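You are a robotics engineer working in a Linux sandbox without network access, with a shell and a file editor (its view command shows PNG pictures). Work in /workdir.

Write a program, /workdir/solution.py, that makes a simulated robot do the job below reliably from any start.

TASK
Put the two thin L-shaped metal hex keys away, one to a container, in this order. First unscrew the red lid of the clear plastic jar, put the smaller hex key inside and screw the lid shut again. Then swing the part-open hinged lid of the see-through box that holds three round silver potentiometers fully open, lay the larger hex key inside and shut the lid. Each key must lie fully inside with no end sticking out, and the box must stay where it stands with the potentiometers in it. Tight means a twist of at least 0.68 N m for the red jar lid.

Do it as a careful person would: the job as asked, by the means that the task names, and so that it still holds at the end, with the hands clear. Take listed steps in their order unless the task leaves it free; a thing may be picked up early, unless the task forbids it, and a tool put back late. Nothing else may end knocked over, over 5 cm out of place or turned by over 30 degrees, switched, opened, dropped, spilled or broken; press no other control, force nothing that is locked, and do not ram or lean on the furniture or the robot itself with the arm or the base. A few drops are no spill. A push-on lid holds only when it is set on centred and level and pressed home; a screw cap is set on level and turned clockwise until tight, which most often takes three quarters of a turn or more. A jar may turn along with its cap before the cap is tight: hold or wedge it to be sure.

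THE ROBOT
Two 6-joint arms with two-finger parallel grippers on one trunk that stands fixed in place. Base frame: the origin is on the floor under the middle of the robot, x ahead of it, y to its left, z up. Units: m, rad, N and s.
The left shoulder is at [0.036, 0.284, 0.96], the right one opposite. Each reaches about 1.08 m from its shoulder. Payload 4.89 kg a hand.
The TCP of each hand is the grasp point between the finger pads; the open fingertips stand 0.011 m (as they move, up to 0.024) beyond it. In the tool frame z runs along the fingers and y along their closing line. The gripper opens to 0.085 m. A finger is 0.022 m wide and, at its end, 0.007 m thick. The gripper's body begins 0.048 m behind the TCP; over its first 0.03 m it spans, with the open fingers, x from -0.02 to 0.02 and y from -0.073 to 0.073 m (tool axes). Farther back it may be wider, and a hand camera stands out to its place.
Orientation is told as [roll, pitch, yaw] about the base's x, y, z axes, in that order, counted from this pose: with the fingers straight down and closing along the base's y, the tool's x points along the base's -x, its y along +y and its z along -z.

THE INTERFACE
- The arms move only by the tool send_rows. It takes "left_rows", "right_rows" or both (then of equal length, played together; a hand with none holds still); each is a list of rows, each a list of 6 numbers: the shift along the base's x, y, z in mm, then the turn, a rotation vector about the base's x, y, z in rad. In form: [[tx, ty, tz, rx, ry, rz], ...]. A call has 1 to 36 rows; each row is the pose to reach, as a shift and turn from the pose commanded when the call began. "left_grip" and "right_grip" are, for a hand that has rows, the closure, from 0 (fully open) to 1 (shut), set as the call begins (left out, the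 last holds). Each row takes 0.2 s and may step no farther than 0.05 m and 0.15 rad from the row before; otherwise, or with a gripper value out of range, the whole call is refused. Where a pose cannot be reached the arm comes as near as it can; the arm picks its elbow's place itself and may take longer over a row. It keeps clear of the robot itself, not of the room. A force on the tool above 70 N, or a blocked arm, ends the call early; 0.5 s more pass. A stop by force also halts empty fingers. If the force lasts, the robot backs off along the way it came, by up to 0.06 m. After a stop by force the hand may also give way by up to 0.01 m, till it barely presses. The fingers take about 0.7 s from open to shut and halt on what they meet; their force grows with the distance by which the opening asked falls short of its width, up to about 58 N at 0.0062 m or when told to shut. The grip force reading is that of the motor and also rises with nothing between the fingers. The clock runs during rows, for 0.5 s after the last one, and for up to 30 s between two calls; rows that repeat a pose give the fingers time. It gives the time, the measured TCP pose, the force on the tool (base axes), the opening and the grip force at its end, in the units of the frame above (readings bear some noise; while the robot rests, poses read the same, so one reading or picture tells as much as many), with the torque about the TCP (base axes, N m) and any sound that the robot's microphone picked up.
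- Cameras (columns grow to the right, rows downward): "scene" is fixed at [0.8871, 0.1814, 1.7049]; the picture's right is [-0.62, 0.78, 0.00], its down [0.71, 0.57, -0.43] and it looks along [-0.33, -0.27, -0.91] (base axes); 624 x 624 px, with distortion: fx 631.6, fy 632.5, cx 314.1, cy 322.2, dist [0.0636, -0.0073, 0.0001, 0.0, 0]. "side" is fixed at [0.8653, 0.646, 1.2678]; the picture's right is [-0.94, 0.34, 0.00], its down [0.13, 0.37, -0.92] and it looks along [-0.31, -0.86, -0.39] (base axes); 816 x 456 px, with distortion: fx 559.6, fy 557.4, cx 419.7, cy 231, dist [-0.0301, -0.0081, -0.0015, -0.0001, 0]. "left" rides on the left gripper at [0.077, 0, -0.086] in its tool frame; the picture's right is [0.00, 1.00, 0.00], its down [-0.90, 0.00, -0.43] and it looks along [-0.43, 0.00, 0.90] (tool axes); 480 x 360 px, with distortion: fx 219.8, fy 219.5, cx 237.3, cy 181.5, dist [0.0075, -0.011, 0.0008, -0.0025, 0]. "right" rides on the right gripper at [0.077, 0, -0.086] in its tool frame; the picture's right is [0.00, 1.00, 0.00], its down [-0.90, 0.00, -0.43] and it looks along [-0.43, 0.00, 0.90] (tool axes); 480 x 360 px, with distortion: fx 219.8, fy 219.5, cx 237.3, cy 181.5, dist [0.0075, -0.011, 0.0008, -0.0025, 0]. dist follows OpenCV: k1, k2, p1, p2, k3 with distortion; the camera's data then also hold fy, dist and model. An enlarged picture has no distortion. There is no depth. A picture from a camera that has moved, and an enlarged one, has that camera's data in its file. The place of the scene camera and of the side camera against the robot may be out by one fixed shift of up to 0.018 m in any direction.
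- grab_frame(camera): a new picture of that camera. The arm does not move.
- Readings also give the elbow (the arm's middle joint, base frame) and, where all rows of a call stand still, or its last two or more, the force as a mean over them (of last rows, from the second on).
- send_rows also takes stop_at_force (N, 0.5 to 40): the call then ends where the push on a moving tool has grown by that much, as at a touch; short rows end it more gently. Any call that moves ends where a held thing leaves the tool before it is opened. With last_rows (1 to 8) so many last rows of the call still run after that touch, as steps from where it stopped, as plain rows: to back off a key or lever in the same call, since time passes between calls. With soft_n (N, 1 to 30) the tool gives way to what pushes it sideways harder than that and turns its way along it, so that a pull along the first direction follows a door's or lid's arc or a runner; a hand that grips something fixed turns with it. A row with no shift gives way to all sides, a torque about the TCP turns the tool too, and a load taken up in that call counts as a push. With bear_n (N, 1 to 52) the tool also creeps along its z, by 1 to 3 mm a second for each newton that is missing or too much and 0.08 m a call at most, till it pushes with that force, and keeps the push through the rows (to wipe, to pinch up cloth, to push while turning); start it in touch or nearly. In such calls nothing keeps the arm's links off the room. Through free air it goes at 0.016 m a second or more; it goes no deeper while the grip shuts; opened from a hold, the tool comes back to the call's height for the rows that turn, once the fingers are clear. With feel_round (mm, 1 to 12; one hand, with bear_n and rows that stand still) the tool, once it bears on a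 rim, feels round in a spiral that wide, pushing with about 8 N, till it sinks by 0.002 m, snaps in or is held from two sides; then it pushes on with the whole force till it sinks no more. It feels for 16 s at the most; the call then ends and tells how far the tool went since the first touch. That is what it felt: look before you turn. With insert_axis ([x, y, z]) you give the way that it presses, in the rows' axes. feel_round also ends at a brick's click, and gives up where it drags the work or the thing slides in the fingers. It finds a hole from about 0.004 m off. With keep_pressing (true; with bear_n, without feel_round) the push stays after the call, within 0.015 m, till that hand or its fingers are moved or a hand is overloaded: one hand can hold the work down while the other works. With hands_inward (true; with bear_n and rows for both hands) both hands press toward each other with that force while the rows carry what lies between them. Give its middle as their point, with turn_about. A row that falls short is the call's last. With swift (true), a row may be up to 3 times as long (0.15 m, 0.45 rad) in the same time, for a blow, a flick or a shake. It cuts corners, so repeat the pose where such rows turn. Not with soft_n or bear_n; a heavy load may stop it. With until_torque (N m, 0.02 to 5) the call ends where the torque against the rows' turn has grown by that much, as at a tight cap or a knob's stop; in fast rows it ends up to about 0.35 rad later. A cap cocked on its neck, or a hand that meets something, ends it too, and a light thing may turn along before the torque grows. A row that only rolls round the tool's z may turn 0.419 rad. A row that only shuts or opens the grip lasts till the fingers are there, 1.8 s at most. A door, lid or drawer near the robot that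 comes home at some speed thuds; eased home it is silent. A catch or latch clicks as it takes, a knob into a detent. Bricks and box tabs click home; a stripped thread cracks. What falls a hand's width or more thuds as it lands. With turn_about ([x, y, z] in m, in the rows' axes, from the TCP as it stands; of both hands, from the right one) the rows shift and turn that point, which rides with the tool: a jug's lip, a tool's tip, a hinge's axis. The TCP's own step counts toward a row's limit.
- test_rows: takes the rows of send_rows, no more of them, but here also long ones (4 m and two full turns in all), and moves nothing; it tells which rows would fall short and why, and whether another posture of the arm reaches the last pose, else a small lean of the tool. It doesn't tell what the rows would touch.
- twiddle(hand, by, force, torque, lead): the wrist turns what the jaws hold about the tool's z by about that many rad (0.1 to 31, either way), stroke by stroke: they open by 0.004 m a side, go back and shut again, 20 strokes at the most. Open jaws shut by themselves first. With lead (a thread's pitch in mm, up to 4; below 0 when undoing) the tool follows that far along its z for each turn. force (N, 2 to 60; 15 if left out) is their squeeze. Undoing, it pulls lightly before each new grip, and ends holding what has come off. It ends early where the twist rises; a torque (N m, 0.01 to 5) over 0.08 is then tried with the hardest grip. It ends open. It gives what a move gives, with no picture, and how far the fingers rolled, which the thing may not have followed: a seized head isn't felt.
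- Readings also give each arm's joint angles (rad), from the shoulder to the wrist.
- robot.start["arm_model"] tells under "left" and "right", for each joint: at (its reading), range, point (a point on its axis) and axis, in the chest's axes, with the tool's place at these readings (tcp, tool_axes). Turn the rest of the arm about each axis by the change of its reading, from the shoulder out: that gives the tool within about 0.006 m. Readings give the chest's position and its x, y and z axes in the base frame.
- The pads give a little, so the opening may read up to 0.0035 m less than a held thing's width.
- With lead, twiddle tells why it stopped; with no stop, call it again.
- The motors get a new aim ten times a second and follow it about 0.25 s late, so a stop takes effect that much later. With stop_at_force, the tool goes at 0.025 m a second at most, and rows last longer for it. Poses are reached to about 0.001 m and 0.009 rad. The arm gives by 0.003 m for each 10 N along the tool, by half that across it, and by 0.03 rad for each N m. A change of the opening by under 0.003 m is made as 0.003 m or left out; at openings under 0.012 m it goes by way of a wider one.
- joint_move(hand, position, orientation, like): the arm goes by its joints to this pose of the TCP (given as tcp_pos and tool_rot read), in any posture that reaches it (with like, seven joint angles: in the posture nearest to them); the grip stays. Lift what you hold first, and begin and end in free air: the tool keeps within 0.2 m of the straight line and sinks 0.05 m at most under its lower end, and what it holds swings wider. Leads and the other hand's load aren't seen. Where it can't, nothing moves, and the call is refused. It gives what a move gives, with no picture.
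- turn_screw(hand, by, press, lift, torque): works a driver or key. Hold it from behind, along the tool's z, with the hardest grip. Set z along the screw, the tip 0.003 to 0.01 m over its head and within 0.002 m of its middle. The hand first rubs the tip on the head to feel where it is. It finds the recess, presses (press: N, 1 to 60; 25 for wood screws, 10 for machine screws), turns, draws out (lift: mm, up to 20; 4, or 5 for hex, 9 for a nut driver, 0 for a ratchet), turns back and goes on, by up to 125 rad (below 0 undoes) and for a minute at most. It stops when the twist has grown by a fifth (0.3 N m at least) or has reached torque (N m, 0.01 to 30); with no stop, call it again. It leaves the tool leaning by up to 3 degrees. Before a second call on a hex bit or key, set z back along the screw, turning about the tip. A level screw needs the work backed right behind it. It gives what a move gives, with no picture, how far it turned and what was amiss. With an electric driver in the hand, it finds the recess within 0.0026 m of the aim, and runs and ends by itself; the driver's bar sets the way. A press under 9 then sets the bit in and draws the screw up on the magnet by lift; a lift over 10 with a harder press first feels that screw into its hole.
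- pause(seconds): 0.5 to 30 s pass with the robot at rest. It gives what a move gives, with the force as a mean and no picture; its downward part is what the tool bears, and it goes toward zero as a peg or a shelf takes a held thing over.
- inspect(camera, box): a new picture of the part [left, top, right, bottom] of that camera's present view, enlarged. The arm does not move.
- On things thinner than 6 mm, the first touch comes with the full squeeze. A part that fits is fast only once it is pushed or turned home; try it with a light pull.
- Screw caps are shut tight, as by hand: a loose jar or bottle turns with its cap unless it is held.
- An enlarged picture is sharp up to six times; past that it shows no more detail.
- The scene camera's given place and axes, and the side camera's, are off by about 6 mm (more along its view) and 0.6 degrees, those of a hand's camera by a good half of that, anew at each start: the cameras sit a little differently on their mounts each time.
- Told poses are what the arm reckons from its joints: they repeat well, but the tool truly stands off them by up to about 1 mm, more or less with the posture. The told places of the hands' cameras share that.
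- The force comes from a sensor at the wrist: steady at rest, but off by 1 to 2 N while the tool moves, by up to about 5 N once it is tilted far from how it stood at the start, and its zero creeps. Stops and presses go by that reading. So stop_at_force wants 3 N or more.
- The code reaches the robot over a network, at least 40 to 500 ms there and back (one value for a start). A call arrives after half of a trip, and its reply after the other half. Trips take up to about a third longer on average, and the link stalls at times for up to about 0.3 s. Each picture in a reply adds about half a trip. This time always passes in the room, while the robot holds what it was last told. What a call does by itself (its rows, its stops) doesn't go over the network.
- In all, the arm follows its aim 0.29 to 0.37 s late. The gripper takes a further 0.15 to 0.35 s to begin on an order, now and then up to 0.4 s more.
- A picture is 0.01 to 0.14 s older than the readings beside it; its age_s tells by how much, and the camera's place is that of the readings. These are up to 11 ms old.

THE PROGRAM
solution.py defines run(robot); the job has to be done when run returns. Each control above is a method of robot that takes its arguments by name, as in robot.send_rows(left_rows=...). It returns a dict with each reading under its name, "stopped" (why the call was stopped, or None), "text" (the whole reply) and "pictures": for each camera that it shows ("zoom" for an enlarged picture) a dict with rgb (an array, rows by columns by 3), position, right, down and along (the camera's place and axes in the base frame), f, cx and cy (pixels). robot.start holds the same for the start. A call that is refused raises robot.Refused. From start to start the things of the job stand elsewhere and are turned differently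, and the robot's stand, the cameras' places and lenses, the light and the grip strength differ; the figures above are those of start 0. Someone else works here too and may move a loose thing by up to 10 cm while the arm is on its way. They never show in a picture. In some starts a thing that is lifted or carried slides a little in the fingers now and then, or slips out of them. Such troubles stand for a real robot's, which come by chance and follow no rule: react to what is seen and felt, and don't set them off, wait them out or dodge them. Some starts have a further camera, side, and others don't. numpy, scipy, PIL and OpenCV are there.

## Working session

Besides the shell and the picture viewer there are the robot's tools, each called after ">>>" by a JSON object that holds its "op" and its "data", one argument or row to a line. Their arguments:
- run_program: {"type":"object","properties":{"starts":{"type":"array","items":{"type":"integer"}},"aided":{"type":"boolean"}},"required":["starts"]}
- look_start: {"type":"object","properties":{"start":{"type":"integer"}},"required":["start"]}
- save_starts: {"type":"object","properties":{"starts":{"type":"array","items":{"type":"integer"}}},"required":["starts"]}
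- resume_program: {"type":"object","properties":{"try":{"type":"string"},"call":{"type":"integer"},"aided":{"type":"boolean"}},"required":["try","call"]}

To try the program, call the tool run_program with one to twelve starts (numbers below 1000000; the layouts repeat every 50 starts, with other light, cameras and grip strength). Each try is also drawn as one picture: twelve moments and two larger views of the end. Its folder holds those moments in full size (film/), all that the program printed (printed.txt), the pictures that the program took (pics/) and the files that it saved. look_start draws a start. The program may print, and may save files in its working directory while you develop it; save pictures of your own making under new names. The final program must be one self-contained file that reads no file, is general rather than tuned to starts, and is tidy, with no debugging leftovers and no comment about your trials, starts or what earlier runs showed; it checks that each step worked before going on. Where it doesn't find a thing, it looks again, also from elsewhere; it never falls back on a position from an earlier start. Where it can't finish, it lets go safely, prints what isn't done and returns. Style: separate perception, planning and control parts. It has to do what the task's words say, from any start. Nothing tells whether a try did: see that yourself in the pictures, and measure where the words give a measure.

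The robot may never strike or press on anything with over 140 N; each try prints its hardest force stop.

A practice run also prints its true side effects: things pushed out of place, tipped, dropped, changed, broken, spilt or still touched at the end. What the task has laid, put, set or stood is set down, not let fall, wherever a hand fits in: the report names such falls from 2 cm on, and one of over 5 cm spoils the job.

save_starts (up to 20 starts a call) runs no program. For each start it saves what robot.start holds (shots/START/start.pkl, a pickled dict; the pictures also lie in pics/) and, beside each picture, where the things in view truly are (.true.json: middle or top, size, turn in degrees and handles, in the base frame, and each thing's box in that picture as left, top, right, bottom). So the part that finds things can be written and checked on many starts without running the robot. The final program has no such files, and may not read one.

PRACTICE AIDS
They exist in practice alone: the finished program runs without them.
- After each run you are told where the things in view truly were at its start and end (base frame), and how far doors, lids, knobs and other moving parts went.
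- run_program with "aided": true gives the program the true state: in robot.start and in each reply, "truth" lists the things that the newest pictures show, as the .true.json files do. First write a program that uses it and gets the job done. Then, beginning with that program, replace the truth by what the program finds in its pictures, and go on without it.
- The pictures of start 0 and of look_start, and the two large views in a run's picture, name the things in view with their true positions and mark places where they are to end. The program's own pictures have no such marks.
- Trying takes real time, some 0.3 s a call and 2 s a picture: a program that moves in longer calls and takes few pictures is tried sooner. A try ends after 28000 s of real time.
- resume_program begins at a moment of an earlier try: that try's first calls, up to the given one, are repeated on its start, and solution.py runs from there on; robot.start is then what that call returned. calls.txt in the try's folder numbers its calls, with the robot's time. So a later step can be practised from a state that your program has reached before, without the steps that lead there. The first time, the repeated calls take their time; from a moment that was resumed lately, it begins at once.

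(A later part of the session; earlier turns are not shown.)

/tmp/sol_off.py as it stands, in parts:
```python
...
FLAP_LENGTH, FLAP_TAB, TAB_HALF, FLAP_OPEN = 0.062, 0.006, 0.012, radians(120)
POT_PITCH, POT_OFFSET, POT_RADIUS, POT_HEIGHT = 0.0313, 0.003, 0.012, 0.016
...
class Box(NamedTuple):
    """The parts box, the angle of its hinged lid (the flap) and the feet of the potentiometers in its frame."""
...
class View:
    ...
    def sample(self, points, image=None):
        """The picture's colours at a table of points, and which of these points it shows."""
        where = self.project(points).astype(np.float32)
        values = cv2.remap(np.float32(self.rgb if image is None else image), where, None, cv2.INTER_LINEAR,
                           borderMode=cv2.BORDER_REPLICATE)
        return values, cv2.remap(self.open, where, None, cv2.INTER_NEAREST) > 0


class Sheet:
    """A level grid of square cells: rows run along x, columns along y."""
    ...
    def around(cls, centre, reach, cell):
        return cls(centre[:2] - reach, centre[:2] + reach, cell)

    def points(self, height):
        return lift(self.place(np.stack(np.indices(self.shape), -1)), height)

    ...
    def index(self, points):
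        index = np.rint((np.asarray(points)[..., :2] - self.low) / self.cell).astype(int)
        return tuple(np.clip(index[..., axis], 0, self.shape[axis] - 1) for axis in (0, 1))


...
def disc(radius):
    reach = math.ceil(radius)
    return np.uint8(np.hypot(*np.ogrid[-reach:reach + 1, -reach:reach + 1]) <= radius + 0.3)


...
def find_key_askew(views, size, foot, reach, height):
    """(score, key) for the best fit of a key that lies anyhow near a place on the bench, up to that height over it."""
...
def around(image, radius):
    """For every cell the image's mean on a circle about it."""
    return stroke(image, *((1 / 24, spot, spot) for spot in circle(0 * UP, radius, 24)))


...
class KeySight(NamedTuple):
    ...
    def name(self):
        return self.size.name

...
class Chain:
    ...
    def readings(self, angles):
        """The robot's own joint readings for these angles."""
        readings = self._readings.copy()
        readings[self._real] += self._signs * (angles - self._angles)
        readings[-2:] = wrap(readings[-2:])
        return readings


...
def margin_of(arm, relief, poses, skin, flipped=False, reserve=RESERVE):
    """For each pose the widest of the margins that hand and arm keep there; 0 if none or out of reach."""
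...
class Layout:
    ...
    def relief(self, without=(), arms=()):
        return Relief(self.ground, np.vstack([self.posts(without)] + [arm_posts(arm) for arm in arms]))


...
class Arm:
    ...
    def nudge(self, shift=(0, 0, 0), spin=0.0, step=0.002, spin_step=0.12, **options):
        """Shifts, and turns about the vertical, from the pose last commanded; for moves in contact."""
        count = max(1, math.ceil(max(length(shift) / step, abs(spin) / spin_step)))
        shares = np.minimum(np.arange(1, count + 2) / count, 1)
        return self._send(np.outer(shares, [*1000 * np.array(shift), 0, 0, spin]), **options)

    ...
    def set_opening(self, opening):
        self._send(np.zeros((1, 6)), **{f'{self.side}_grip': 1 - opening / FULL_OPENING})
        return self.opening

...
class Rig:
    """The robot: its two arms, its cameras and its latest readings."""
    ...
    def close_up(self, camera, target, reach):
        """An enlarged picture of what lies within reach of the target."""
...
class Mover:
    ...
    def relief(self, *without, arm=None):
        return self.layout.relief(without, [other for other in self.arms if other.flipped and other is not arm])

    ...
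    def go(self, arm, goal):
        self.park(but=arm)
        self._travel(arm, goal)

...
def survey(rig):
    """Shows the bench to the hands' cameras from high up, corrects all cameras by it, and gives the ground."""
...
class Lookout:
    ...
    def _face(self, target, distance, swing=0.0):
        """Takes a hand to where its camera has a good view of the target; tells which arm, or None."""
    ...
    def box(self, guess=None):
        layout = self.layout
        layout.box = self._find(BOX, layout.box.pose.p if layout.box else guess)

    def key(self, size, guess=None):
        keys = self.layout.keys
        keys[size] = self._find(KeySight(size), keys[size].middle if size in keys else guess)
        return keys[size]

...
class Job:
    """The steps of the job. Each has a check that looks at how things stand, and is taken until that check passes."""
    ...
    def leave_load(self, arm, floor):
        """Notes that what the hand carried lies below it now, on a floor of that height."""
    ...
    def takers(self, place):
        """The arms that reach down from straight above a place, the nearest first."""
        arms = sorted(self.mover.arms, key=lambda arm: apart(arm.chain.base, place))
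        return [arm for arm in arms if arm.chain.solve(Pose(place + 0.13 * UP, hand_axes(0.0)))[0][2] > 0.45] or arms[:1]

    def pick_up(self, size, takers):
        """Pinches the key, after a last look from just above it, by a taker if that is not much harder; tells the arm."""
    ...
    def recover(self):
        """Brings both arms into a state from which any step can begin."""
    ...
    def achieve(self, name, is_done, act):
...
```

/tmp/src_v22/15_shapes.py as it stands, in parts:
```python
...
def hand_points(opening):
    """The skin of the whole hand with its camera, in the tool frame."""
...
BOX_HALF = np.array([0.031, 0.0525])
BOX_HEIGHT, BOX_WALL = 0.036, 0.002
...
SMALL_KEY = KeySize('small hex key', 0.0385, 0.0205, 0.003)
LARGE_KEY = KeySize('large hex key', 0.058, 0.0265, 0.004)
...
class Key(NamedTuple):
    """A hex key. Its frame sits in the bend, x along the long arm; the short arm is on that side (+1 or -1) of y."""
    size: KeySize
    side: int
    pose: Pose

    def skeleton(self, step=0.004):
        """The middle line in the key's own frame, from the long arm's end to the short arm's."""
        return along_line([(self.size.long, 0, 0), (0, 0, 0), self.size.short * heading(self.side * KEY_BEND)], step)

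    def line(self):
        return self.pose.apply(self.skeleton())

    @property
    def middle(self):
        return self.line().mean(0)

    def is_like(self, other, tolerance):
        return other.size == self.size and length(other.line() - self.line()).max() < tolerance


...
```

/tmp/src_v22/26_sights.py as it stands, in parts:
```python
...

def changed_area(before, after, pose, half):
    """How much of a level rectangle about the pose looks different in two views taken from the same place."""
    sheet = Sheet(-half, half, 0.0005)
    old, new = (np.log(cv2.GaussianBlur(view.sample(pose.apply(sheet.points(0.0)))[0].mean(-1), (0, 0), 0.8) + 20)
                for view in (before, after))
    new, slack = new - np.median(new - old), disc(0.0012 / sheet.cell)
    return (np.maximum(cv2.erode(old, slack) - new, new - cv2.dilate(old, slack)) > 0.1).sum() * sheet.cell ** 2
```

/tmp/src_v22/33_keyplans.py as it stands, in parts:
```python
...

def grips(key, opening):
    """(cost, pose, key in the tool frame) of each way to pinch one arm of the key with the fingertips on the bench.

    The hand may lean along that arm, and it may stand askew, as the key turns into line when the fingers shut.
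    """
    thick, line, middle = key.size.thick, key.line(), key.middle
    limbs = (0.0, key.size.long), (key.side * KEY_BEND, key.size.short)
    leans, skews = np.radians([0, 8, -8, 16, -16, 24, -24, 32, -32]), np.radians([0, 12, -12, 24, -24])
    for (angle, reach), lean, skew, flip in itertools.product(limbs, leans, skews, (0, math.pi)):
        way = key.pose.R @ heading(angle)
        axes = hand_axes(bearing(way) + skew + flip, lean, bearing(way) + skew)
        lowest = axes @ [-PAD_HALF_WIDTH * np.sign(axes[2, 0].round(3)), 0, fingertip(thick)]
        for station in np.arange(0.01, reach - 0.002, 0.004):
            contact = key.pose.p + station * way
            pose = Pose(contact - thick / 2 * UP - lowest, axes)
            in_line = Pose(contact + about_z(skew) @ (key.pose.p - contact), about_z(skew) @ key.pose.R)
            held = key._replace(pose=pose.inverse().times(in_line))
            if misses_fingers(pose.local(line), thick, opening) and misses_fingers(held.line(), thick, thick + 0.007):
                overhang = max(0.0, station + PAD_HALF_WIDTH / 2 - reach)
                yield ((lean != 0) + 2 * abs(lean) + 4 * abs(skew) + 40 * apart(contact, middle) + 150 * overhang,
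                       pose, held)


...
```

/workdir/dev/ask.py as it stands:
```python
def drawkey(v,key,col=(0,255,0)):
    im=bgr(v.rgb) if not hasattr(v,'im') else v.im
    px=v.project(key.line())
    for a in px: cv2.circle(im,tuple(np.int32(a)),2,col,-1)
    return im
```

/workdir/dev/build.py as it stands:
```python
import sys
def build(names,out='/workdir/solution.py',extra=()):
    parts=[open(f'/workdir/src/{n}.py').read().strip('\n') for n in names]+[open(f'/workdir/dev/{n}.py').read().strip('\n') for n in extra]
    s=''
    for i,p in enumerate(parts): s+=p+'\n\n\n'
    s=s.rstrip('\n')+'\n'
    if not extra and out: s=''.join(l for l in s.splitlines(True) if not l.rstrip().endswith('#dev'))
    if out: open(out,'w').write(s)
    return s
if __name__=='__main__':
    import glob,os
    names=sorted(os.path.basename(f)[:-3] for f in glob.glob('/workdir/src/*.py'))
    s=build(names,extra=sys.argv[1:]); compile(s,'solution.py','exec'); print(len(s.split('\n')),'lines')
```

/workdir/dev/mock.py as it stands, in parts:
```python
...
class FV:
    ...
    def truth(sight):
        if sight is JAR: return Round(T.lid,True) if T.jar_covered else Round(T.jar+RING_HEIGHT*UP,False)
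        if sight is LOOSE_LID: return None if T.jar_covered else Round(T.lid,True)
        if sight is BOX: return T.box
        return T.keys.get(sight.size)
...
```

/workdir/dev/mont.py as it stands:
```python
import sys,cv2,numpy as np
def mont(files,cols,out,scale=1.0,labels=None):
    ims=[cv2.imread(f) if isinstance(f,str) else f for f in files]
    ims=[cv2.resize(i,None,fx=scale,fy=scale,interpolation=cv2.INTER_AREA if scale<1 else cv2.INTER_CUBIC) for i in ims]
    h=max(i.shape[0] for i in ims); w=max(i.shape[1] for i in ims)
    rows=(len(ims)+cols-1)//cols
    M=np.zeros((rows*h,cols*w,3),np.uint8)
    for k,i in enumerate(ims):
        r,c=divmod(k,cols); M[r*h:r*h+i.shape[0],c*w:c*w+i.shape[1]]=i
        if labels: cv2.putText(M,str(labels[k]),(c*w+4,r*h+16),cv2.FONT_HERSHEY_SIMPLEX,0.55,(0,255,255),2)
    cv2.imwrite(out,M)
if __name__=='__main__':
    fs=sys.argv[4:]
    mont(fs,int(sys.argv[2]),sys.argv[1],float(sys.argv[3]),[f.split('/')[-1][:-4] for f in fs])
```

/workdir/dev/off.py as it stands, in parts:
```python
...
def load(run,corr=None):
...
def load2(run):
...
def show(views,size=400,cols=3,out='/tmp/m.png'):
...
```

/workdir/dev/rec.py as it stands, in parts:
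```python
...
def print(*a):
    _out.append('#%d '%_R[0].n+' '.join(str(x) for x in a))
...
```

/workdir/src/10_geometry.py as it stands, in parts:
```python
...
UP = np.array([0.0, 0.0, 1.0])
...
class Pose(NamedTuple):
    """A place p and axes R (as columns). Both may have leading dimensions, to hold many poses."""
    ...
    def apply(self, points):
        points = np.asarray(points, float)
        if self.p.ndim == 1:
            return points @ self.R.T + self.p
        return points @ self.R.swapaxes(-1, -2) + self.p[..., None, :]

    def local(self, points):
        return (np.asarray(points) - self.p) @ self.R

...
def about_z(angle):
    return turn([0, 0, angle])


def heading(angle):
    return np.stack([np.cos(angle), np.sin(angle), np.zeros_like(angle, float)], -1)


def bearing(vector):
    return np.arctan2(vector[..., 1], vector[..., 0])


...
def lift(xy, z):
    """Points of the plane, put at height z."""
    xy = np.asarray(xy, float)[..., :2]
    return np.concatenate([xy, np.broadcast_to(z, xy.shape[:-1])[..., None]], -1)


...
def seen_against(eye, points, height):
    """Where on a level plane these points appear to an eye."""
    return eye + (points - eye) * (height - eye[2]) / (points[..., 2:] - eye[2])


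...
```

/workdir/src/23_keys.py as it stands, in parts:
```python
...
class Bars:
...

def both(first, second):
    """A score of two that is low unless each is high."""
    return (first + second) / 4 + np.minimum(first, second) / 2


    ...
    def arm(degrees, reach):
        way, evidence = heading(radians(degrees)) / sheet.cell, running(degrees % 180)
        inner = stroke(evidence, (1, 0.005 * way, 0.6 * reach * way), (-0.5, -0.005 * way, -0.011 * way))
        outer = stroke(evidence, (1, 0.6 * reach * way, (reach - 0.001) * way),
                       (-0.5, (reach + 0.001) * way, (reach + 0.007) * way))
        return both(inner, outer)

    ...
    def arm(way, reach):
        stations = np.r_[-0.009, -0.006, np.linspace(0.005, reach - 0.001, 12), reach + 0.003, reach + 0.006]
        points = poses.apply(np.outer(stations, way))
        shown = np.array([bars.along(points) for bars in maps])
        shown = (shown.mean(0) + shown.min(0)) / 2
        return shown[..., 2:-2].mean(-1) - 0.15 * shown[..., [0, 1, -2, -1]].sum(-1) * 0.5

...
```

```bash
cd /workdir && python - <<'E'
def sub(p,a,b,n=1):
    s=open(p).read(); assert s.count(a)>=1,(p,a); open(p,'w').write(s.replace(a,b)) 
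# shapes
sub('src/15_shapes.py','''    def is_like(self, other, tolerance):''','''    @property
    def is_level(self):
        return np.ptp(self.line()[:, 2]) < 0.0001

    def is_like(self, other, tolerance):''')
# change map
p='src/26_sights.py'; s=open(p).read()
s=s[:s.index('def changed_area')].rstrip('\n')+'\n'; open(p,'w').write(s)
sub('src/23_keys.py','''def both(first, second):''','''class Change:
    """Where two views from the same place differ, against a level plane about a centre."""

    def __init__(self, before, after, centre):
        self.eye, self.sheet, self.height = after.pose.p, Sheet.around(centre, 0.11, 0.0005), centre[2]
        (old, shown), (new, _) = (view.sample(self.sheet.points(self.height)) for view in (before, after))
        old, new = (np.log(cv2.GaussianBlur(colours.mean(-1), (0, 0), 0.8) + 20) for colours in (old, new))
        new, slack = new - np.median(new - old), disc(0.0012 / self.sheet.cell)
        self.cells = shown & (np.maximum(cv2.erode(old, slack) - new, new - cv2.dilate(old, slack)) > 0.1)
        self._near = cv2.dilate(np.float32(self.cells), disc(0.0015 / self.sheet.cell))

    def area(self, within):
        """How much has changed of the part of the plane that passes a test."""
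        return (self.cells & within(self.sheet.points(self.height))).sum() * self.sheet.cell ** 2

    def at(self, points):
        """Has the picture changed where these points of space show?"""
        return self._near[self.sheet.index(seen_against(self.eye, points, self.height))]


def both(first, second):''')
# grasps
sub('src/33_keyplans.py','''def grips(key, opening):
    """(cost, pose, key in the tool frame) of each way to pinch one arm of the key with the fingertips on the bench.
''','''def grips(key, opening):
    """(cost, pose, key in the tool frame) of each way to pinch one arm of the key.
''')
E
cat > dev/droptest.py <<'E'
# ---- practice only: lets a key go at the wall of the box / edge of the lid, and records views of it ----
def _run(robot):
    rig = Rig(robot); job = Job(rig, survey(rig)); look, layout, mover = job.look, job.layout, job.mover
    rng = np.random.default_rng(int(1e6 * rig.arms['left'].pose.p[0] + 1e6*rig.readings['t']) % 1000)
    job.achieve('find the things', lambda: len(layout.keys) == 2, look.everything)
    job.achieve('open the box', job.box_is_open, job.open_box)
    for size in (LARGE_KEY, SMALL_KEY):
        try:
            look.box(); before = look.latest
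            look.key(size); arm = job.pick_up(size, job.takers(layout.box.pose.p))
            held = arm.load.key; options = []
            for _ in range(300):
                a = rng.uniform(0.5, 1.5) * math.pi; way = heading(a)
                edge = way * (BOX_HALF / abs(way[:2])).min() + way * rng.normal() * 0.005
                axes = about_z(rng.uniform(0, 7)) @ arm.pose.R
                pose = Pose(layout.box.pose.apply(edge) + (BOX_HEIGHT + 0.012) * UP - axes @ held.middle, axes)
                if margin_of(arm, mover.relief(), pose, np.vstack([hand_points(0.02), held.line()])): break
            mover.go(arm, pose); arm.set_opening(0.012); job.leave_load(arm, layout.ground.height); arm.nudge(0.04 * UP, step=0.01)
        except Trouble as t:
            print('trouble', t); job.recover()
        place = layout.keys[size].middle
        print('DROP', size.name, place.round(4).tolist(), 'before', [e['call'] for e in robot.log if e['pictures'] and 'box' in e['tag']][-1], 'box', layout.box.pose.p.round(4).tolist(), float(bearing(layout.box.pose.R[:,0])))
        a = rig.arms[before.view.camera]; mover.go(a, before.pose); a.set_opening(before.opening); rig.close_up(a.side, before.target, before.reach)
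        print('AFTER', robot.n)
        for swing in (-1.4, 0.0, 1.4, 2.8):
            a = look._face(lift(place, layout.ground.height + 0.02), 0.12, swing)
            rig.close_up(a.side, lift(place, layout.ground.height + 0.02), 0.08); print('VIEW', robot.n)
        layout.keys.pop(size)
E
python - <<'E'
p='/workdir/src/26_sights.py'; s=open(p).read()
s+='''

def changed_area(before, after, pose, half):  #dev
    return Change(before, after, pose.p).area(lambda points: (abs(pose.local(points)[..., :2]) < half).all(-1))  #dev
'''
open(p,'w').write(s)
E
python dev/build.py rec droptest
```

```text
2320 lines
```

>>> {"op": "run_program", "data": {
  "starts": [0,6,11,12,13,14,18,19],
  "aided": true
}}

```text
start 0: the program ran to its end; ended at 289 s after 122 calls; force stops 0; side effects: none; picture: runs/023_start0/film.png
truly, at the start (base frame, m): plastic jar middle [0.82, -0.17, 0.903], turned -90.0 degrees; small hex key middle [0.792, -0.084, 0.862], turned 159.0 degrees; clear box lid middle [0.831, 0.03, 0.922], turned to 49.7 degrees (shut 0.0, open 120.0); large hex key middle [0.741, 0.186, 0.862], turned -84.0 degrees; clear parts box middle [0.82, 0.03, 0.878], turned -90.0 degrees; red jar lid middle [0.82, -0.17, 0.94], turned -90.0 degrees; tape hook middle [0.743, 0.352, 0.872], slid to -0.0 (shut 0.0, open 0.045); small tape measure middle [0.765, 0.384, 0.873], turned -90.0 degrees; vice jaw middle [0.621, 0.42, 0.812], slid to -0.0 (shut 0.0, open 0.1); potentiometer shaft middle [0.823, 0.062, 0.887], turned to -0.0 degrees (shut 0.0, open 300.0); volume potentiometer middle [0.82, 0.062, 0.873], turned -90.0 degrees; potentiometer shaft middle [0.823, 0.031, 0.887], turned to 0.0 degrees (shut 0.0, open 300.0); potentiometer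 shaft middle [0.823, 0.0, 0.887], turned to -0.0 degrees (shut 0.0, open 300.0)
truly, at the end (base frame, m): plastic jar middle [0.82, -0.17, 0.903], turned -90.0 degrees; small hex key middle [0.797, 0.041, 0.886], turned 171.0 degrees; clear box lid middle [0.867, 0.03, 0.925], turned to 119.4 degrees (shut 0.0, open 120.0); large hex key middle [0.802, 0.053, 0.887], turned -51.0 degrees; clear parts box middle [0.82, 0.03, 0.878], turned -90.0 degrees; potentiometer shaft middle [0.823, 0.062, 0.887], turned to 0.0 degrees (shut 0.0, open 300.0); potentiometer shaft middle [0.824, 0.029, 0.887], turned to 0.0 degrees (shut 0.0, open 300.0); volume potentiometer middle [0.82, 0.062, 0.873], turned -92.0 degrees; potentiometer shaft middle [0.823, 0.0, 0.887], turned to 0.0 degrees (shut 0.0, open 300.0); volume potentiometer middle [0.821, 0.028, 0.873], turned -74.0 degrees; volume potentiometer middle [0.82, -0.001, 0.873], turned -74.0 degrees; tester switch middle [0.939, 0.096, 0.88], turned to -12.0 degrees (shut -12.0, open 12.0); coil tester middle [0.99, 0.14, 0.881], turned -90.0 degrees; red jar lid middle [0.82, -0.17, 0.94], turned -90.0 degrees; cream spare pickup middle [0.995, 0.055, 0.87], turned 2.0 degrees; white spare pickup middle [0.995, 0.015, 0.87], turned -3.0 degrees
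truly, parts that move: clear box lid turns from 0 (shut) to 120 (open) degrees: 49.7 at the start, 49.7 to 119.4 on the way, 119.4 at the end; tape hook slides from 0 (shut) to 45 (open) mm: -0 at the start, -0 to -0 on the way, -0 at the end; vice jaw slides from 0 (shut) to 100 (open) mm: -0 at the start, -0 to -0 on the way, -0 at the end; potentiometer shaft turns from 0 (shut) to 300 (open) degrees: -0 at the start, -0 to -0 on the way, 0 at the end; potentiometer shaft turns from 0 (shut) to 300 (open) degrees: 0 at the start, 0 to 0 on the way, 0 at the end; potentiometer shaft turns from 0 (shut) to 300 (open) degrees: -0 at the start, -0 to -0 on the way, 0 at the end; long clamp head slides from -40 (shut) to 39 (open) mm: 0 at the start, 0 to 0 on the way, 0 at the end; long clamp jaw slides from -3 (shut) to 8 (open) mm: -0.5 at the start, -0.5 to -0.5 on the way, -0.5 at the end

start 6: the program ran to its end; ended at 281 s after 121 calls; force stops 0; side effects: none; picture: runs/023_start6/film.png
truly, at the start (base frame, m): plastic jar middle [0.77, -0.17, 0.903], turned -90.0 degrees; small hex key middle [0.857, -0.126, 0.862], turned 22.0 degrees; clear box lid middle [0.781, 0.03, 0.922], turned to 49.7 degrees (shut 0.0, open 120.0); large hex key middle [0.715, 0.134, 0.862], turned -18.0 degrees; clear parts box middle [0.77, 0.03, 0.878], turned -90.0 degrees; red jar lid middle [0.77, -0.17, 0.94], turned -90.0 degrees
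truly, at the end (base frame, m): plastic jar middle [0.77, -0.17, 0.903], turned -90.0 degrees; small hex key middle [0.737, 0.005, 0.885], turned -98.0 degrees; clear box lid middle [0.818, 0.03, 0.925], turned to 119.8 degrees (shut 0.0, open 120.0); large hex key middle [0.73, 0.018, 0.871], turned 90.0 degrees; clear parts box middle [0.77, 0.03, 0.878], turned -90.0 degrees; potentiometer shaft middle [0.773, 0.062, 0.887], turned to 0.0 degrees (shut 0.0, open 300.0); potentiometer shaft middle [0.773, 0.031, 0.887], turned to 0.0 degrees (shut 0.0, open 300.0); potentiometer shaft middle [0.773, 0.0, 0.887], turned to 0.0 degrees (shut 0.0, open 300.0); volume potentiometer middle [0.77, 0.062, 0.873], turned -90.0 degrees; volume potentiometer middle [0.77, 0.03, 0.873], turned -82.0 degrees; volume potentiometer middle [0.77, -0.001, 0.873], turned -74.0 degrees; tester switch middle [0.889, 0.096, 0.88], turned to -12.0 degrees (shut -12.0, open 12.0); red jar lid middle [0.77, -0.17, 0.94], turned -90.0 degrees; router switch middle [0.936, -0.08, 0.989], turned to -12.0 degrees (shut -12.0, open 12.0); cream spare pickup middle [0.945, 0.055, 0.87], turned 2.0 degrees; white spare pickup middle [0.945, 0.015, 0.87], turned -3.0 degrees
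truly, parts that move: clear box lid turns from 0 (shut) to 120 (open) degrees: 49.7 at the start, 49.7 to 119.8 on the way, 119.8 at the end; long clamp jaw slides from -3 (shut) to 8 (open) mm: -0.5 at the start, -0.5 to -0.5 on the way, -0.5 at the end; vice jaw slides from 0 (shut) to 100 (open) mm: -0 at the start, -0 to -0 on the way, -0 at the end; tape hook slides from 0 (shut) to 45 (open) mm: -0 at the start, -0 to -0 on the way, -0 at the end; potentiometer shaft turns from 0 (shut) to 300 (open) degrees: -0 at the start, -0 to -0 on the way, 0 at the end; potentiometer shaft turns from 0 (shut) to 300 (open) degrees: 0 at the start, 0 to 0 on the way, 0 at the end; potentiometer shaft turns from 0 (shut) to 300 (open) degrees: -0 at the start, -0 to -0 on the way, 0 at the end; tester switch turns from -12 (shut) to 12 (open) degrees: -12 at the start, -12 to -12 on the way, -12 at the end

start 11: the program ran to its end; ended at 272 s after 118 calls; force stops 0; side effects: none; picture: runs/023_start11/film.png
truly, at the start (base frame, m): plastic jar middle [0.77, -0.22, 0.903], turned -90.0 degrees; small hex key middle [0.649, -0.104, 0.862], turned -69.0 degrees; clear box lid middle [0.781, -0.02, 0.922], turned to 49.7 degrees (shut 0.0, open 120.0); large hex key middle [0.628, 0.145, 0.862], turned 41.0 degrees; clear parts box middle [0.77, -0.02, 0.878], turned -90.0 degrees; red jar lid middle [0.77, -0.22, 0.94], turned -90.0 degrees; potentiometer shaft middle [0.773, -0.05, 0.887], turned to -0.0 degrees (shut 0.0, open 300.0); router switch middle [0.936, -0.13, 0.989], turned to -12.0 degrees (shut -12.0, open 12.0); volume potentiometer middle [0.77, -0.051, 0.873], turned -74.0 degrees
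truly, at the end (base frame, m): plastic jar middle [0.77, -0.22, 0.903], turned -90.0 degrees; small hex key middle [0.768, 0.029, 0.891], turned 149.0 degrees; clear box lid middle [0.818, -0.02, 0.925], turned to 120.0 degrees (shut 0.0, open 120.0); large hex key middle [0.72, -0.105, 0.862], turned 112.0 degrees; clear parts box middle [0.77, -0.02, 0.878], turned -90.0 degrees; potentiometer shaft middle [0.773, 0.012, 0.887], turned to 0.0 degrees (shut 0.0, open 300.0); volume potentiometer middle [0.77, 0.012, 0.873], turned -90.0 degrees; potentiometer shaft middle [0.773, -0.019, 0.887], turned to 0.0 degrees (shut 0.0, open 300.0); volume potentiometer middle [0.77, -0.02, 0.873], turned -82.0 degrees; potentiometer shaft middle [0.773, -0.05, 0.887], turned to 0.0 degrees (shut 0.0, open 300.0); volume potentiometer middle [0.77, -0.051, 0.873], turned -74.0 degrees; tester switch middle [0.889, 0.046, 0.88], turned to -12.0 degrees (shut -12.0, open 12.0); coil tester middle [0.94, 0.09, 0.881], turned -90.0 degrees; mahogany chip middle [0.9, 0.19, 0.865], turned -75.0 degrees; cream spare pickup middle [0.945, 0.005, 0.87], turned 2.0 degrees; tape hook middle [0.693, 0.302, 0.872], slid to -0.0 (shut 0.0, open 0.045)
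truly, parts that move: clear box lid turns from 0 (shut) to 120 (open) degrees: 49.7 at the start, 49.7 to 120 on the way, 120 at the end; potentiometer shaft turns from 0 (shut) to 300 (open) degrees: -0 at the start, -0 to -0 on the way, -0 at the end; router switch turns from -12 (shut) to 12 (open) degrees: -12 at the start, -12 to -12 on the way, -12 at the end; long clamp handle turns from -540 (shut) to 1440 (open) degrees: -100 at the start, -100 to -100 on the way, -100 at the end; long clamp head slides from -40 (shut) to 39 (open) mm: 0 at the start, 0 to 0 on the way, 0 at the end; long clamp jaw slides from -3 (shut) to 8 (open) mm: -0.5 at the start, -0.5 to -0.5 on the way, -0.5 at the end; vice jaw slides from 0 (shut) to 100 (open) mm: -0 at the start, -0 to -0 on the way, -0 at the end; tape hook slides from 0 (shut) to 45 (open) mm: -0 at the start, -0 to -0 on the way, -0 at the end

start 12: the program ran to its end; ended at 310 s after 122 calls; force stops 0; side effects: none; picture: runs/023_start12/film.png
truly, at the start (base frame, m): plastic jar middle [0.77, -0.17, 0.903], turned -90.0 degrees; small hex key middle [0.741, -0.304, 0.862], turned 79.0 degrees; clear box lid middle [0.781, 0.03, 0.922], turned to 49.7 degrees (shut 0.0, open 120.0); large hex key middle [0.796, 0.235, 0.862], turned -27.0 degrees; clear parts box middle [0.77, 0.03, 0.878], turned -90.0 degrees; tape hook middle [0.693, 0.353, 0.872], slid to -0.0 (shut 0.0, open 0.045); small tape measure middle [0.715, 0.384, 0.873], turned -90.0 degrees; red jar lid middle [0.77, -0.17, 0.94], turned -90.0 degrees; volume potentiometer middle [0.77, 0.062, 0.873], turned -90.0 degrees; volume potentiometer middle [0.77, 0.031, 0.873], turned -82.0 degrees; vice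 jaw middle [0.571, 0.42, 0.812], slid to -0.0 (shut 0.0, open 0.1); volume potentiometer middle [0.77, -0.001, 0.873], turned -74.0 degrees
truly, at the end (base frame, m): plastic jar middle [0.77, -0.17, 0.903], turned -90.0 degrees; small hex key middle [0.744, 0.035, 0.885], turned -31.0 degrees; clear box lid middle [0.818, 0.03, 0.925], turned to 119.9 degrees (shut 0.0, open 120.0); large hex key middle [0.744, 0.01, 0.885], turned 91.0 degrees; clear parts box middle [0.77, 0.03, 0.878], turned -90.0 degrees; potentiometer shaft middle [0.773, 0.062, 0.887], turned to 0.0 degrees (shut 0.0, open 300.0); potentiometer shaft middle [0.773, 0.031, 0.887], turned to -0.0 degrees (shut 0.0, open 300.0); volume potentiometer middle [0.77, 0.062, 0.873], turned -90.0 degrees; potentiometer shaft middle [0.773, 0.0, 0.887], turned to 0.0 degrees (shut 0.0, open 300.0); volume potentiometer middle [0.77, 0.031, 0.873], turned -82.0 degrees; volume potentiometer middle [0.77, -0.001, 0.873], turned -74.0 degrees; tester switch middle [0.889, 0.096, 0.88], turned to -12.0 degrees (shut -12.0, open 12.0); red jar lid middle [0.77, -0.17, 0.94], turned -90.0 degrees; coil tester middle [0.94, 0.14, 0.881], turned -90.0 degrees; cream spare pickup middle [0.945, 0.055, 0.87], turned 2.0 degrees; router switch middle [0.936, -0.08, 0.989], turned to -12.0 degrees (shut -12.0, open 12.0)
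truly, parts that move: clear box lid turns from 0 (shut) to 120 (open) degrees: 49.7 at the start, 49.7 to 119.9 on the way, 119.9 at the end; tape hook slides from 0 (shut) to 45 (open) mm: -0 at the start, -0 to -0 on the way, -0 at the end; vice jaw slides from 0 (shut) to 100 (open) mm: -0 at the start, -0 to -0 on the way, -0 at the end; long clamp handle turns from -540 (shut) to 1440 (open) degrees: -100 at the start, -100 to -100 on the way, -100 at the end; long clamp head slides from -40 (shut) to 39 (open) mm: 0 at the start, 0 to 0 on the way, 0 at the end; long clamp jaw slides from -3 (shut) to 8 (open) mm: -0.5 at the start, -0.5 to -0.5 on the way, -0.5 at the end; tester switch turns from -12 (shut) to 12 (open) degrees: -12 at the start, -12 to -12 on the way, -12 at the end; router switch turns from -12 (shut) to 12 (open) degrees: -12 at the start, -12 to -12 on the way, -12 at the end

start 13: the program ran to its end; ended at 263 s after 116 calls; force stops 0; side effects: none; picture: runs/023_start13/film.png
truly, at the start (base frame, m): plastic jar middle [0.87, -0.17, 0.903], turned -90.0 degrees; small hex key middle [0.792, -0.047, 0.862], turned -81.0 degrees; clear box lid middle [0.881, 0.03, 0.922], turned to 49.7 degrees (shut 0.0, open 120.0); large hex key middle [0.775, 0.211, 0.862], turned -22.0 degrees; clear parts box middle [0.87, 0.03, 0.878], turned -90.0 degrees
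truly, at the end (base frame, m): plastic jar middle [0.87, -0.17, 0.903], turned -90.0 degrees; small hex key middle [0.794, 0.076, 0.868], turned -86.0 degrees; clear box lid middle [0.918, 0.03, 0.925], turned to 120.0 degrees (shut 0.0, open 120.0); large hex key middle [0.849, 0.027, 0.874], turned -62.0 degrees; clear parts box middle [0.87, 0.03, 0.878], turned -90.0 degrees; potentiometer shaft middle [0.873, 0.062, 0.887], turned to 0.0 degrees (shut 0.0, open 300.0); volume potentiometer middle [0.87, 0.062, 0.873], turned -90.0 degrees; potentiometer shaft middle [0.873, 0.031, 0.887], turned to 0.0 degrees (shut 0.0, open 300.0); volume potentiometer middle [0.87, 0.031, 0.873], turned -84.0 degrees; potentiometer shaft middle [0.873, -0.001, 0.887], turned to 0.0 degrees (shut 0.0, open 300.0); volume potentiometer middle [0.87, -0.002, 0.873], turned -71.0 degrees; tape hook middle [0.793, 0.352, 0.872], slid to -0.0 (shut 0.0, open 0.045); tester switch middle [0.989, 0.096, 0.88], turned to -12.0 degrees (shut -12.0, open 12.0); small tape measure middle [0.815, 0.384, 0.873], turned -90.0 degrees; mahogany chip middle [1.0, 0.24, 0.865], turned -75.0 degrees; coil tester middle [1.04, 0.14, 0.881], turned -90.0 degrees
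truly, parts that move: clear box lid turns from 0 (shut) to 120 (open) degrees: 49.7 at the start, 49.7 to 120 on the way, 120 at the end; long clamp handle turns from -540 (shut) to 1440 (open) degrees: -100 at the start, -100 to -100 on the way, -100 at the end; long clamp head slides from -40 (shut) to 39 (open) mm: 0 at the start, 0 to 0 on the way, 0 at the end; long clamp jaw slides from -3 (shut) to 8 (open) mm: -0.5 at the start, -0.5 to -0.5 on the way, -0.5 at the end; vice jaw slides from 0 (shut) to 100 (open) mm: -0 at the start, -0 to -0 on the way, -0 at the end; potentiometer shaft turns from 0 (shut) to 300 (open) degrees: -0 at the start, -0 to -0 on the way, 0 at the end; potentiometer shaft turns from 0 (shut) to 300 (open) degrees: 0 at the start, 0 to 0 on the way, 0 at the end; potentiometer shaft turns from 0 (shut) to 300 (open) degrees: -0 at the start, -0 to -0 on the way, -0 at the end

start 14: the program ran to its end; ended at 270 s after 117 calls; force stops 0; side effects: none; picture: runs/023_start14/film.png
truly, at the start (base frame, m): plastic jar middle [0.87, -0.22, 0.903], turned -90.0 degrees; small hex key middle [0.764, -0.016, 0.862], turned 125.0 degrees; clear box lid middle [0.881, -0.02, 0.922], turned to 49.7 degrees (shut 0.0, open 120.0); large hex key middle [0.742, -0.086, 0.862], turned 41.0 degrees; clear parts box middle [0.87, -0.02, 0.878], turned -90.0 degrees; red jar lid middle [0.87, -0.22, 0.94], turned -90.0 degrees
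truly, at the end (base frame, m): plastic jar middle [0.87, -0.22, 0.903], turned -90.0 degrees; small hex key middle [0.853, -0.009, 0.884], turned 82.0 degrees; clear box lid middle [0.918, -0.02, 0.925], turned to 120.0 degrees (shut 0.0, open 120.0); large hex key middle [0.853, -0.025, 0.866], turned 121.0 degrees; clear parts box middle [0.87, -0.02, 0.878], turned -90.0 degrees; potentiometer shaft middle [0.873, 0.013, 0.887], turned to 0.0 degrees (shut 0.0, open 300.0); potentiometer shaft middle [0.874, -0.02, 0.887], turned to 0.0 degrees (shut 0.0, open 300.0); potentiometer shaft middle [0.873, -0.05, 0.887], turned to 0.0 degrees (shut 0.0, open 300.0); volume potentiometer middle [0.87, 0.013, 0.873], turned -93.0 degrees; volume potentiometer middle [0.871, -0.02, 0.873], turned -83.0 degrees; volume potentiometer middle [0.87, -0.051, 0.873], turned -74.0 degrees; tester switch middle [0.989, 0.046, 0.88], turned to -12.0 degrees (shut -12.0, open 12.0); red jar lid middle [0.87, -0.22, 0.94], turned -90.0 degrees; router switch middle [1.036, -0.13, 0.989], turned to -12.0 degrees (shut -12.0, open 12.0); cream spare pickup middle [1.045, 0.005, 0.87], turned 2.0 degrees; white spare pickup middle [1.045, -0.035, 0.87], turned -3.0 degrees
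truly, parts that move: clear box lid turns from 0 (shut) to 120 (open) degrees: 49.7 at the start, 49.7 to 120 on the way, 120 at the end; long clamp handle turns from -540 (shut) to 1440 (open) degrees: -100 at the start, -100 to -100 on the way, -100 at the end; long clamp head slides from -40 (shut) to 39 (open) mm: 0 at the start, 0 to 0 on the way, 0 at the end; long clamp jaw slides from -3 (shut) to 8 (open) mm: -0.5 at the start, -0.5 to -0.5 on the way, -0.5 at the end; tape hook slides from 0 (shut) to 45 (open) mm: -0 at the start, -0 to -0 on the way, -0 at the end; potentiometer shaft turns from 0 (shut) to 300 (open) degrees: -0 at the start, -0 to -0 on the way, 0 at the end; potentiometer shaft turns from 0 (shut) to 300 (open) degrees: 0 at the start, 0 to 0 on the way, 0 at the end; potentiometer shaft turns from 0 (shut) to 300 (open) degrees: -0 at the start, -0 to -0 on the way, 0 at the end

start 18: the program ran to its end; ended at 261 s after 110 calls; force stops 0; side effects: none; picture: runs/023_start18/film.png
truly, at the start (base frame, m): plastic jar middle [0.82, -0.17, 0.903], turned -90.0 degrees; small hex key middle [0.708, -0.038, 0.862], turned -147.0 degrees; clear box lid middle [0.831, 0.03, 0.922], turned to 49.7 degrees (shut 0.0, open 120.0); large hex key middle [0.75, 0.207, 0.862], turned 110.0 degrees; clear parts box middle [0.82, 0.03, 0.878], turned -90.0 degrees; tape hook middle [0.743, 0.353, 0.872], slid to -0.0 (shut 0.0, open 0.045); small tape measure middle [0.765, 0.384, 0.873], turned -90.0 degrees; vice jaw middle [0.621, 0.42, 0.812], slid to -0.0 (shut 0.0, open 0.1); potentiometer shaft middle [0.823, 0.062, 0.887], turned to -0.0 degrees (shut 0.0, open 300.0); volume potentiometer middle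 [0.82, 0.062, 0.873], turned -90.0 degrees; potentiometer shaft middle [0.823, 0.031, 0.887], turned to 0.0 degrees (shut 0.0, open 300.0); volume potentiometer middle [0.82, 0.031, 0.873], turned -82.0 degrees
truly, at the end (base frame, m): plastic jar middle [0.82, -0.17, 0.903], turned -90.0 degrees; small hex key middle [0.739, -0.004, 0.862], turned -132.0 degrees; clear box lid middle [0.868, 0.03, 0.925], turned to 120.0 degrees (shut 0.0, open 120.0); large hex key middle [0.792, 0.076, 0.862], turned 93.0 degrees; clear parts box middle [0.82, 0.03, 0.878], turned -90.0 degrees; potentiometer shaft middle [0.823, 0.062, 0.887], turned to 0.0 degrees (shut 0.0, open 300.0); potentiometer shaft middle [0.823, 0.031, 0.887], turned to 0.0 degrees (shut 0.0, open 300.0); potentiometer shaft middle [0.823, 0.0, 0.887], turned to 0.0 degrees (shut 0.0, open 300.0); volume potentiometer middle [0.82, 0.062, 0.873], turned -90.0 degrees; volume potentiometer middle [0.82, 0.031, 0.873], turned -82.0 degrees; volume potentiometer middle [0.82, -0.001, 0.873], turned -74.0 degrees; red jar lid middle [0.82, -0.17, 0.94], turned -90.0 degrees; tester switch middle [0.939, 0.096, 0.88], turned to -12.0 degrees (shut -12.0, open 12.0); router switch middle [0.986, -0.08, 0.989], turned to -12.0 degrees (shut -12.0, open 12.0); cream spare pickup middle [0.995, 0.055, 0.87], turned 2.0 degrees; white spare pickup middle [0.995, 0.015, 0.87], turned -3.0 degrees
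truly, parts that move: clear box lid turns from 0 (shut) to 120 (open) degrees: 49.7 at the start, 49.7 to 120 on the way, 120 at the end; tape hook slides from 0 (shut) to 45 (open) mm: -0 at the start, -0 to -0 on the way, -0 at the end; vice jaw slides from 0 (shut) to 100 (open) mm: -0 at the start, -0 to -0 on the way, -0 at the end; potentiometer shaft turns from 0 (shut) to 300 (open) degrees: -0 at the start, -0 to -0 on the way, 0 at the end; potentiometer shaft turns from 0 (shut) to 300 (open) degrees: 0 at the start, 0 to 0 on the way, 0 at the end; long clamp handle turns from -540 (shut) to 1440 (open) degrees: -100 at the start, -100 to -100 on the way, -100 at the end; long clamp head slides from -40 (shut) to 39 (open) mm: 0 at the start, 0 to 0 on the way, 0 at the end; long clamp jaw slides from -3 (shut) to 8 (open) mm: -0.5 at the start, -0.5 to -0.5 on the way, -0.5 at the end

start 19: the program ran to its end; ended at 254 s after 116 calls; force stops 0; side effects: none; picture: runs/023_start19/film.png
truly, at the start (base frame, m): plastic jar middle [0.77, -0.17, 0.903], turned -90.0 degrees; small hex key middle [0.691, -0.053, 0.862], turned 27.0 degrees; clear box lid middle [0.781, 0.03, 0.922], turned to 49.7 degrees (shut 0.0, open 120.0); large hex key middle [0.838, 0.229, 0.862], turned 145.0 degrees; clear parts box middle [0.77, 0.03, 0.878], turned -90.0 degrees; red jar lid middle [0.77, -0.17, 0.94], turned -90.0 degrees; potentiometer shaft middle [0.773, 0.0, 0.887], turned to -0.0 degrees (shut 0.0, open 300.0); volume potentiometer middle [0.77, -0.001, 0.873], turned -74.0 degrees; potentiometer shaft middle [0.773, 0.031, 0.887], turned to 0.0 degrees (shut 0.0, open 300.0); router switch middle [0.936, -0.08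, 0.989], turned to -12.0 degrees (shut -12.0, open 12.0); volume potentiometer middle [0.77, 0.03, 0.873], turned -82.0 degrees; potentiometer shaft middle [0.773, 0.062, 0.887], turned to -0.0 degrees (shut 0.0, open 300.0); router battery middle [0.975, -0.08, 1.05], turned -90.0 degrees; volume potentiometer middle [0.77, 0.062, 0.873], turned -90.0 degrees
truly, at the end (base frame, m): plastic jar middle [0.77, -0.17, 0.903], turned -90.0 degrees; small hex key middle [0.773, 0.071, 0.883], turned -168.0 degrees; clear box lid middle [0.818, 0.03, 0.925], turned to 120.0 degrees (shut 0.0, open 120.0); large hex key middle [0.808, 0.201, 0.862], turned 147.0 degrees; clear parts box middle [0.77, 0.03, 0.878], turned -90.0 degrees; potentiometer shaft middle [0.773, 0.062, 0.887], turned to 0.0 degrees (shut 0.0, open 300.0); volume potentiometer middle [0.77, 0.062, 0.873], turned -90.0 degrees; potentiometer shaft middle [0.773, 0.031, 0.887], turned to 0.0 degrees (shut 0.0, open 300.0); volume potentiometer middle [0.77, 0.03, 0.873], turned -82.0 degrees; potentiometer shaft middle [0.773, 0.0, 0.887], turned to 0.0 degrees (shut 0.0, open 300.0); volume potentiometer middle [0.77, -0.001, 0.873], turned -74.0 degrees; tester switch middle [0.889, 0.096, 0.88], turned to -12.0 degrees (shut -12.0, open 12.0); coil tester middle [0.94, 0.14, 0.881], turned -90.0 degrees; mahogany chip middle [0.9, 0.24, 0.865], turned -75.0 degrees; cream spare pickup middle [0.945, 0.055, 0.87], turned 2.0 degrees; tape hook middle [0.693, 0.352, 0.872], slid to -0.0 (shut 0.0, open 0.045)
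truly, parts that move: clear box lid turns from 0 (shut) to 120 (open) degrees: 49.7 at the start, 49.7 to 120 on the way, 120 at the end; potentiometer shaft turns from 0 (shut) to 300 (open) degrees: -0 at the start, -0 to -0 on the way, 0 at the end; potentiometer shaft turns from 0 (shut) to 300 (open) degrees: 0 at the start, 0 to 0 on the way, 0 at the end; router switch turns from -12 (shut) to 12 (open) degrees: -12 at the start, -12 to -12 on the way, -12 at the end; potentiometer shaft turns from 0 (shut) to 300 (open) degrees: -0 at the start, -0 to -0 on the way, 0 at the end; long clamp head slides from -40 (shut) to 39 (open) mm: 0 at the start, 0 to 0 on the way, 0 at the end; long clamp jaw slides from -3 (shut) to 8 (open) mm: -0.5 at the start, -0.5 to -0.5 on the way, -0.5 at the end; vice jaw slides from 0 (shut) to 100 (open) mm: -0 at the start, -0 to -0 on the way, -0 at the end
```

```bash
cd /workdir && cat > dev/asktest.py <<'E'
exec(open('/workdir/dev/off.py').read()); exec(open('/workdir/dev/ask.py').read())
import re,ast
def cases():
    for s in (0,6,11,12,13,14,18,19):
        V,L=load2(f'023_start{s}'); txt=open(f'/workdir/runs/023_start{s}/out.txt').read()
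        for m in re.finditer(r'DROP (\w+) hex key (\[.*?\]) before (\d+) box (\[.*?\]) (\S+)\n#\d+ AFTER (\d+)\n((?:#\d+ VIEW \d+\n)+)',txt):
            size=LARGE_KEY if m[1]=='large' else SMALL_KEY
            vs=[V[int(c)] for c in re.findall(r'VIEW (\d+)',m[7])]
            L.box=Box(Pose(np.array(ast.literal_eval(m[4])),about_z(float(m[5]))),FLAP_OPEN,np.array([[0.003,y,0] for y in(-POT_PITCH,0,POT_PITCH)]))
            yield s,size,lift(ast.literal_eval(m[2]),L.ground.height),V[int(m[3])],V[int(m[6])],vs,L,vs[-1].truth[size.name]
E
python - <<'E'
exec(open('/workdir/dev/asktest.py').read())
ims=[]
for s,size,place,b,a,vs,L,t in cases():
    t0=time.time(); sc,key=find_key_askew(vs[:3],size,place,0.06,0.06)
    ln=key.line(); print(s,size.name[:5],'%.2f'%sc,(1000*((ln.min(0)+ln.max(0))/2-t['centre'])).round(),t['centre'],t['tilt'],[v.camera[0] for v in vs],'%.1fs'%(time.time()-t0))
    ims.append(drawkey(vs[1],key))
show(ims,330,4)
E
```

```text
0 large 0.47 [ 3. 27.  4.] [0.802, 0.053, 0.887] 72 ['l', 'l', 'l', 'l'] 0.6s
0 small 0.47 [ 31. -45.  -5.] [0.797, 0.041, 0.886] 93 ['l', 'l', 'l', 'l'] 0.5s
6 large 0.57 [ 1. -8. 12.] [0.729, 0.018, 0.871] 90 ['l', 'l', 'l', 'l'] 0.5s
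6 small 0.51 [-5. 15. -3.] [0.737, 0.005, 0.885] 108 ['l', 'l', 'l', 'l'] 0.5s
11 large 0.49 [5. 2. 3.] [0.72, -0.105, 0.862] 180 ['r', 'r', 'r', 'r'] 0.5s
11 small 0.53 [-4.  5. -7.] [0.768, 0.029, 0.891] 90 ['r', 'l', 'l', 'l'] 0.5s
12 large 0.39 [  2. -28.   1.] [0.744, 0.011, 0.89] 90 ['l', 'l', 'l', 'l'] 0.5s
12 small 0.50 [ 33. -40.  -5.] [0.744, 0.035, 0.885] 77 ['l', 'l', 'l', 'l'] 0.5s
13 large 0.44 [-55. -64.  -4.] [0.849, 0.027, 0.874] 61 ['l', 'l', 'l', 'l'] 0.6s
13 small 0.63 [ 2.  5. 10.] [0.794, 0.076, 0.868] 90 ['l', 'l', 'l', 'l'] 0.5s
14 large 0.33 [  8. -21.  24.] [0.853, -0.025, 0.866] 0 ['r', 'r', 'r', 'r'] 0.6s
14 small 0.41 [ 22. -41.  -4.] [0.853, -0.009, 0.884] 90 ['r', 'r', 'r', 'r'] 0.5s
18 large 0.45 [-14. -17.  31.] [0.792, 0.076, 0.862] 0 ['l', 'l', 'l', 'l'] 0.7s
18 small 0.57 [-11.   2.  20.] [0.739, -0.004, 0.862] 0 ['l', 'l', 'l', 'l'] 0.5s
19 large 0.36 [-2. 20. 30.] [0.808, 0.201, 0.862] 0 ['l', 'l', 'l', 'l'] 0.5s
19 small 0.46 [  3. -47.  -1.] [0.773, 0.071, 0.883] 90 ['l', 'l', 'l', 'l'] 0.6s
```

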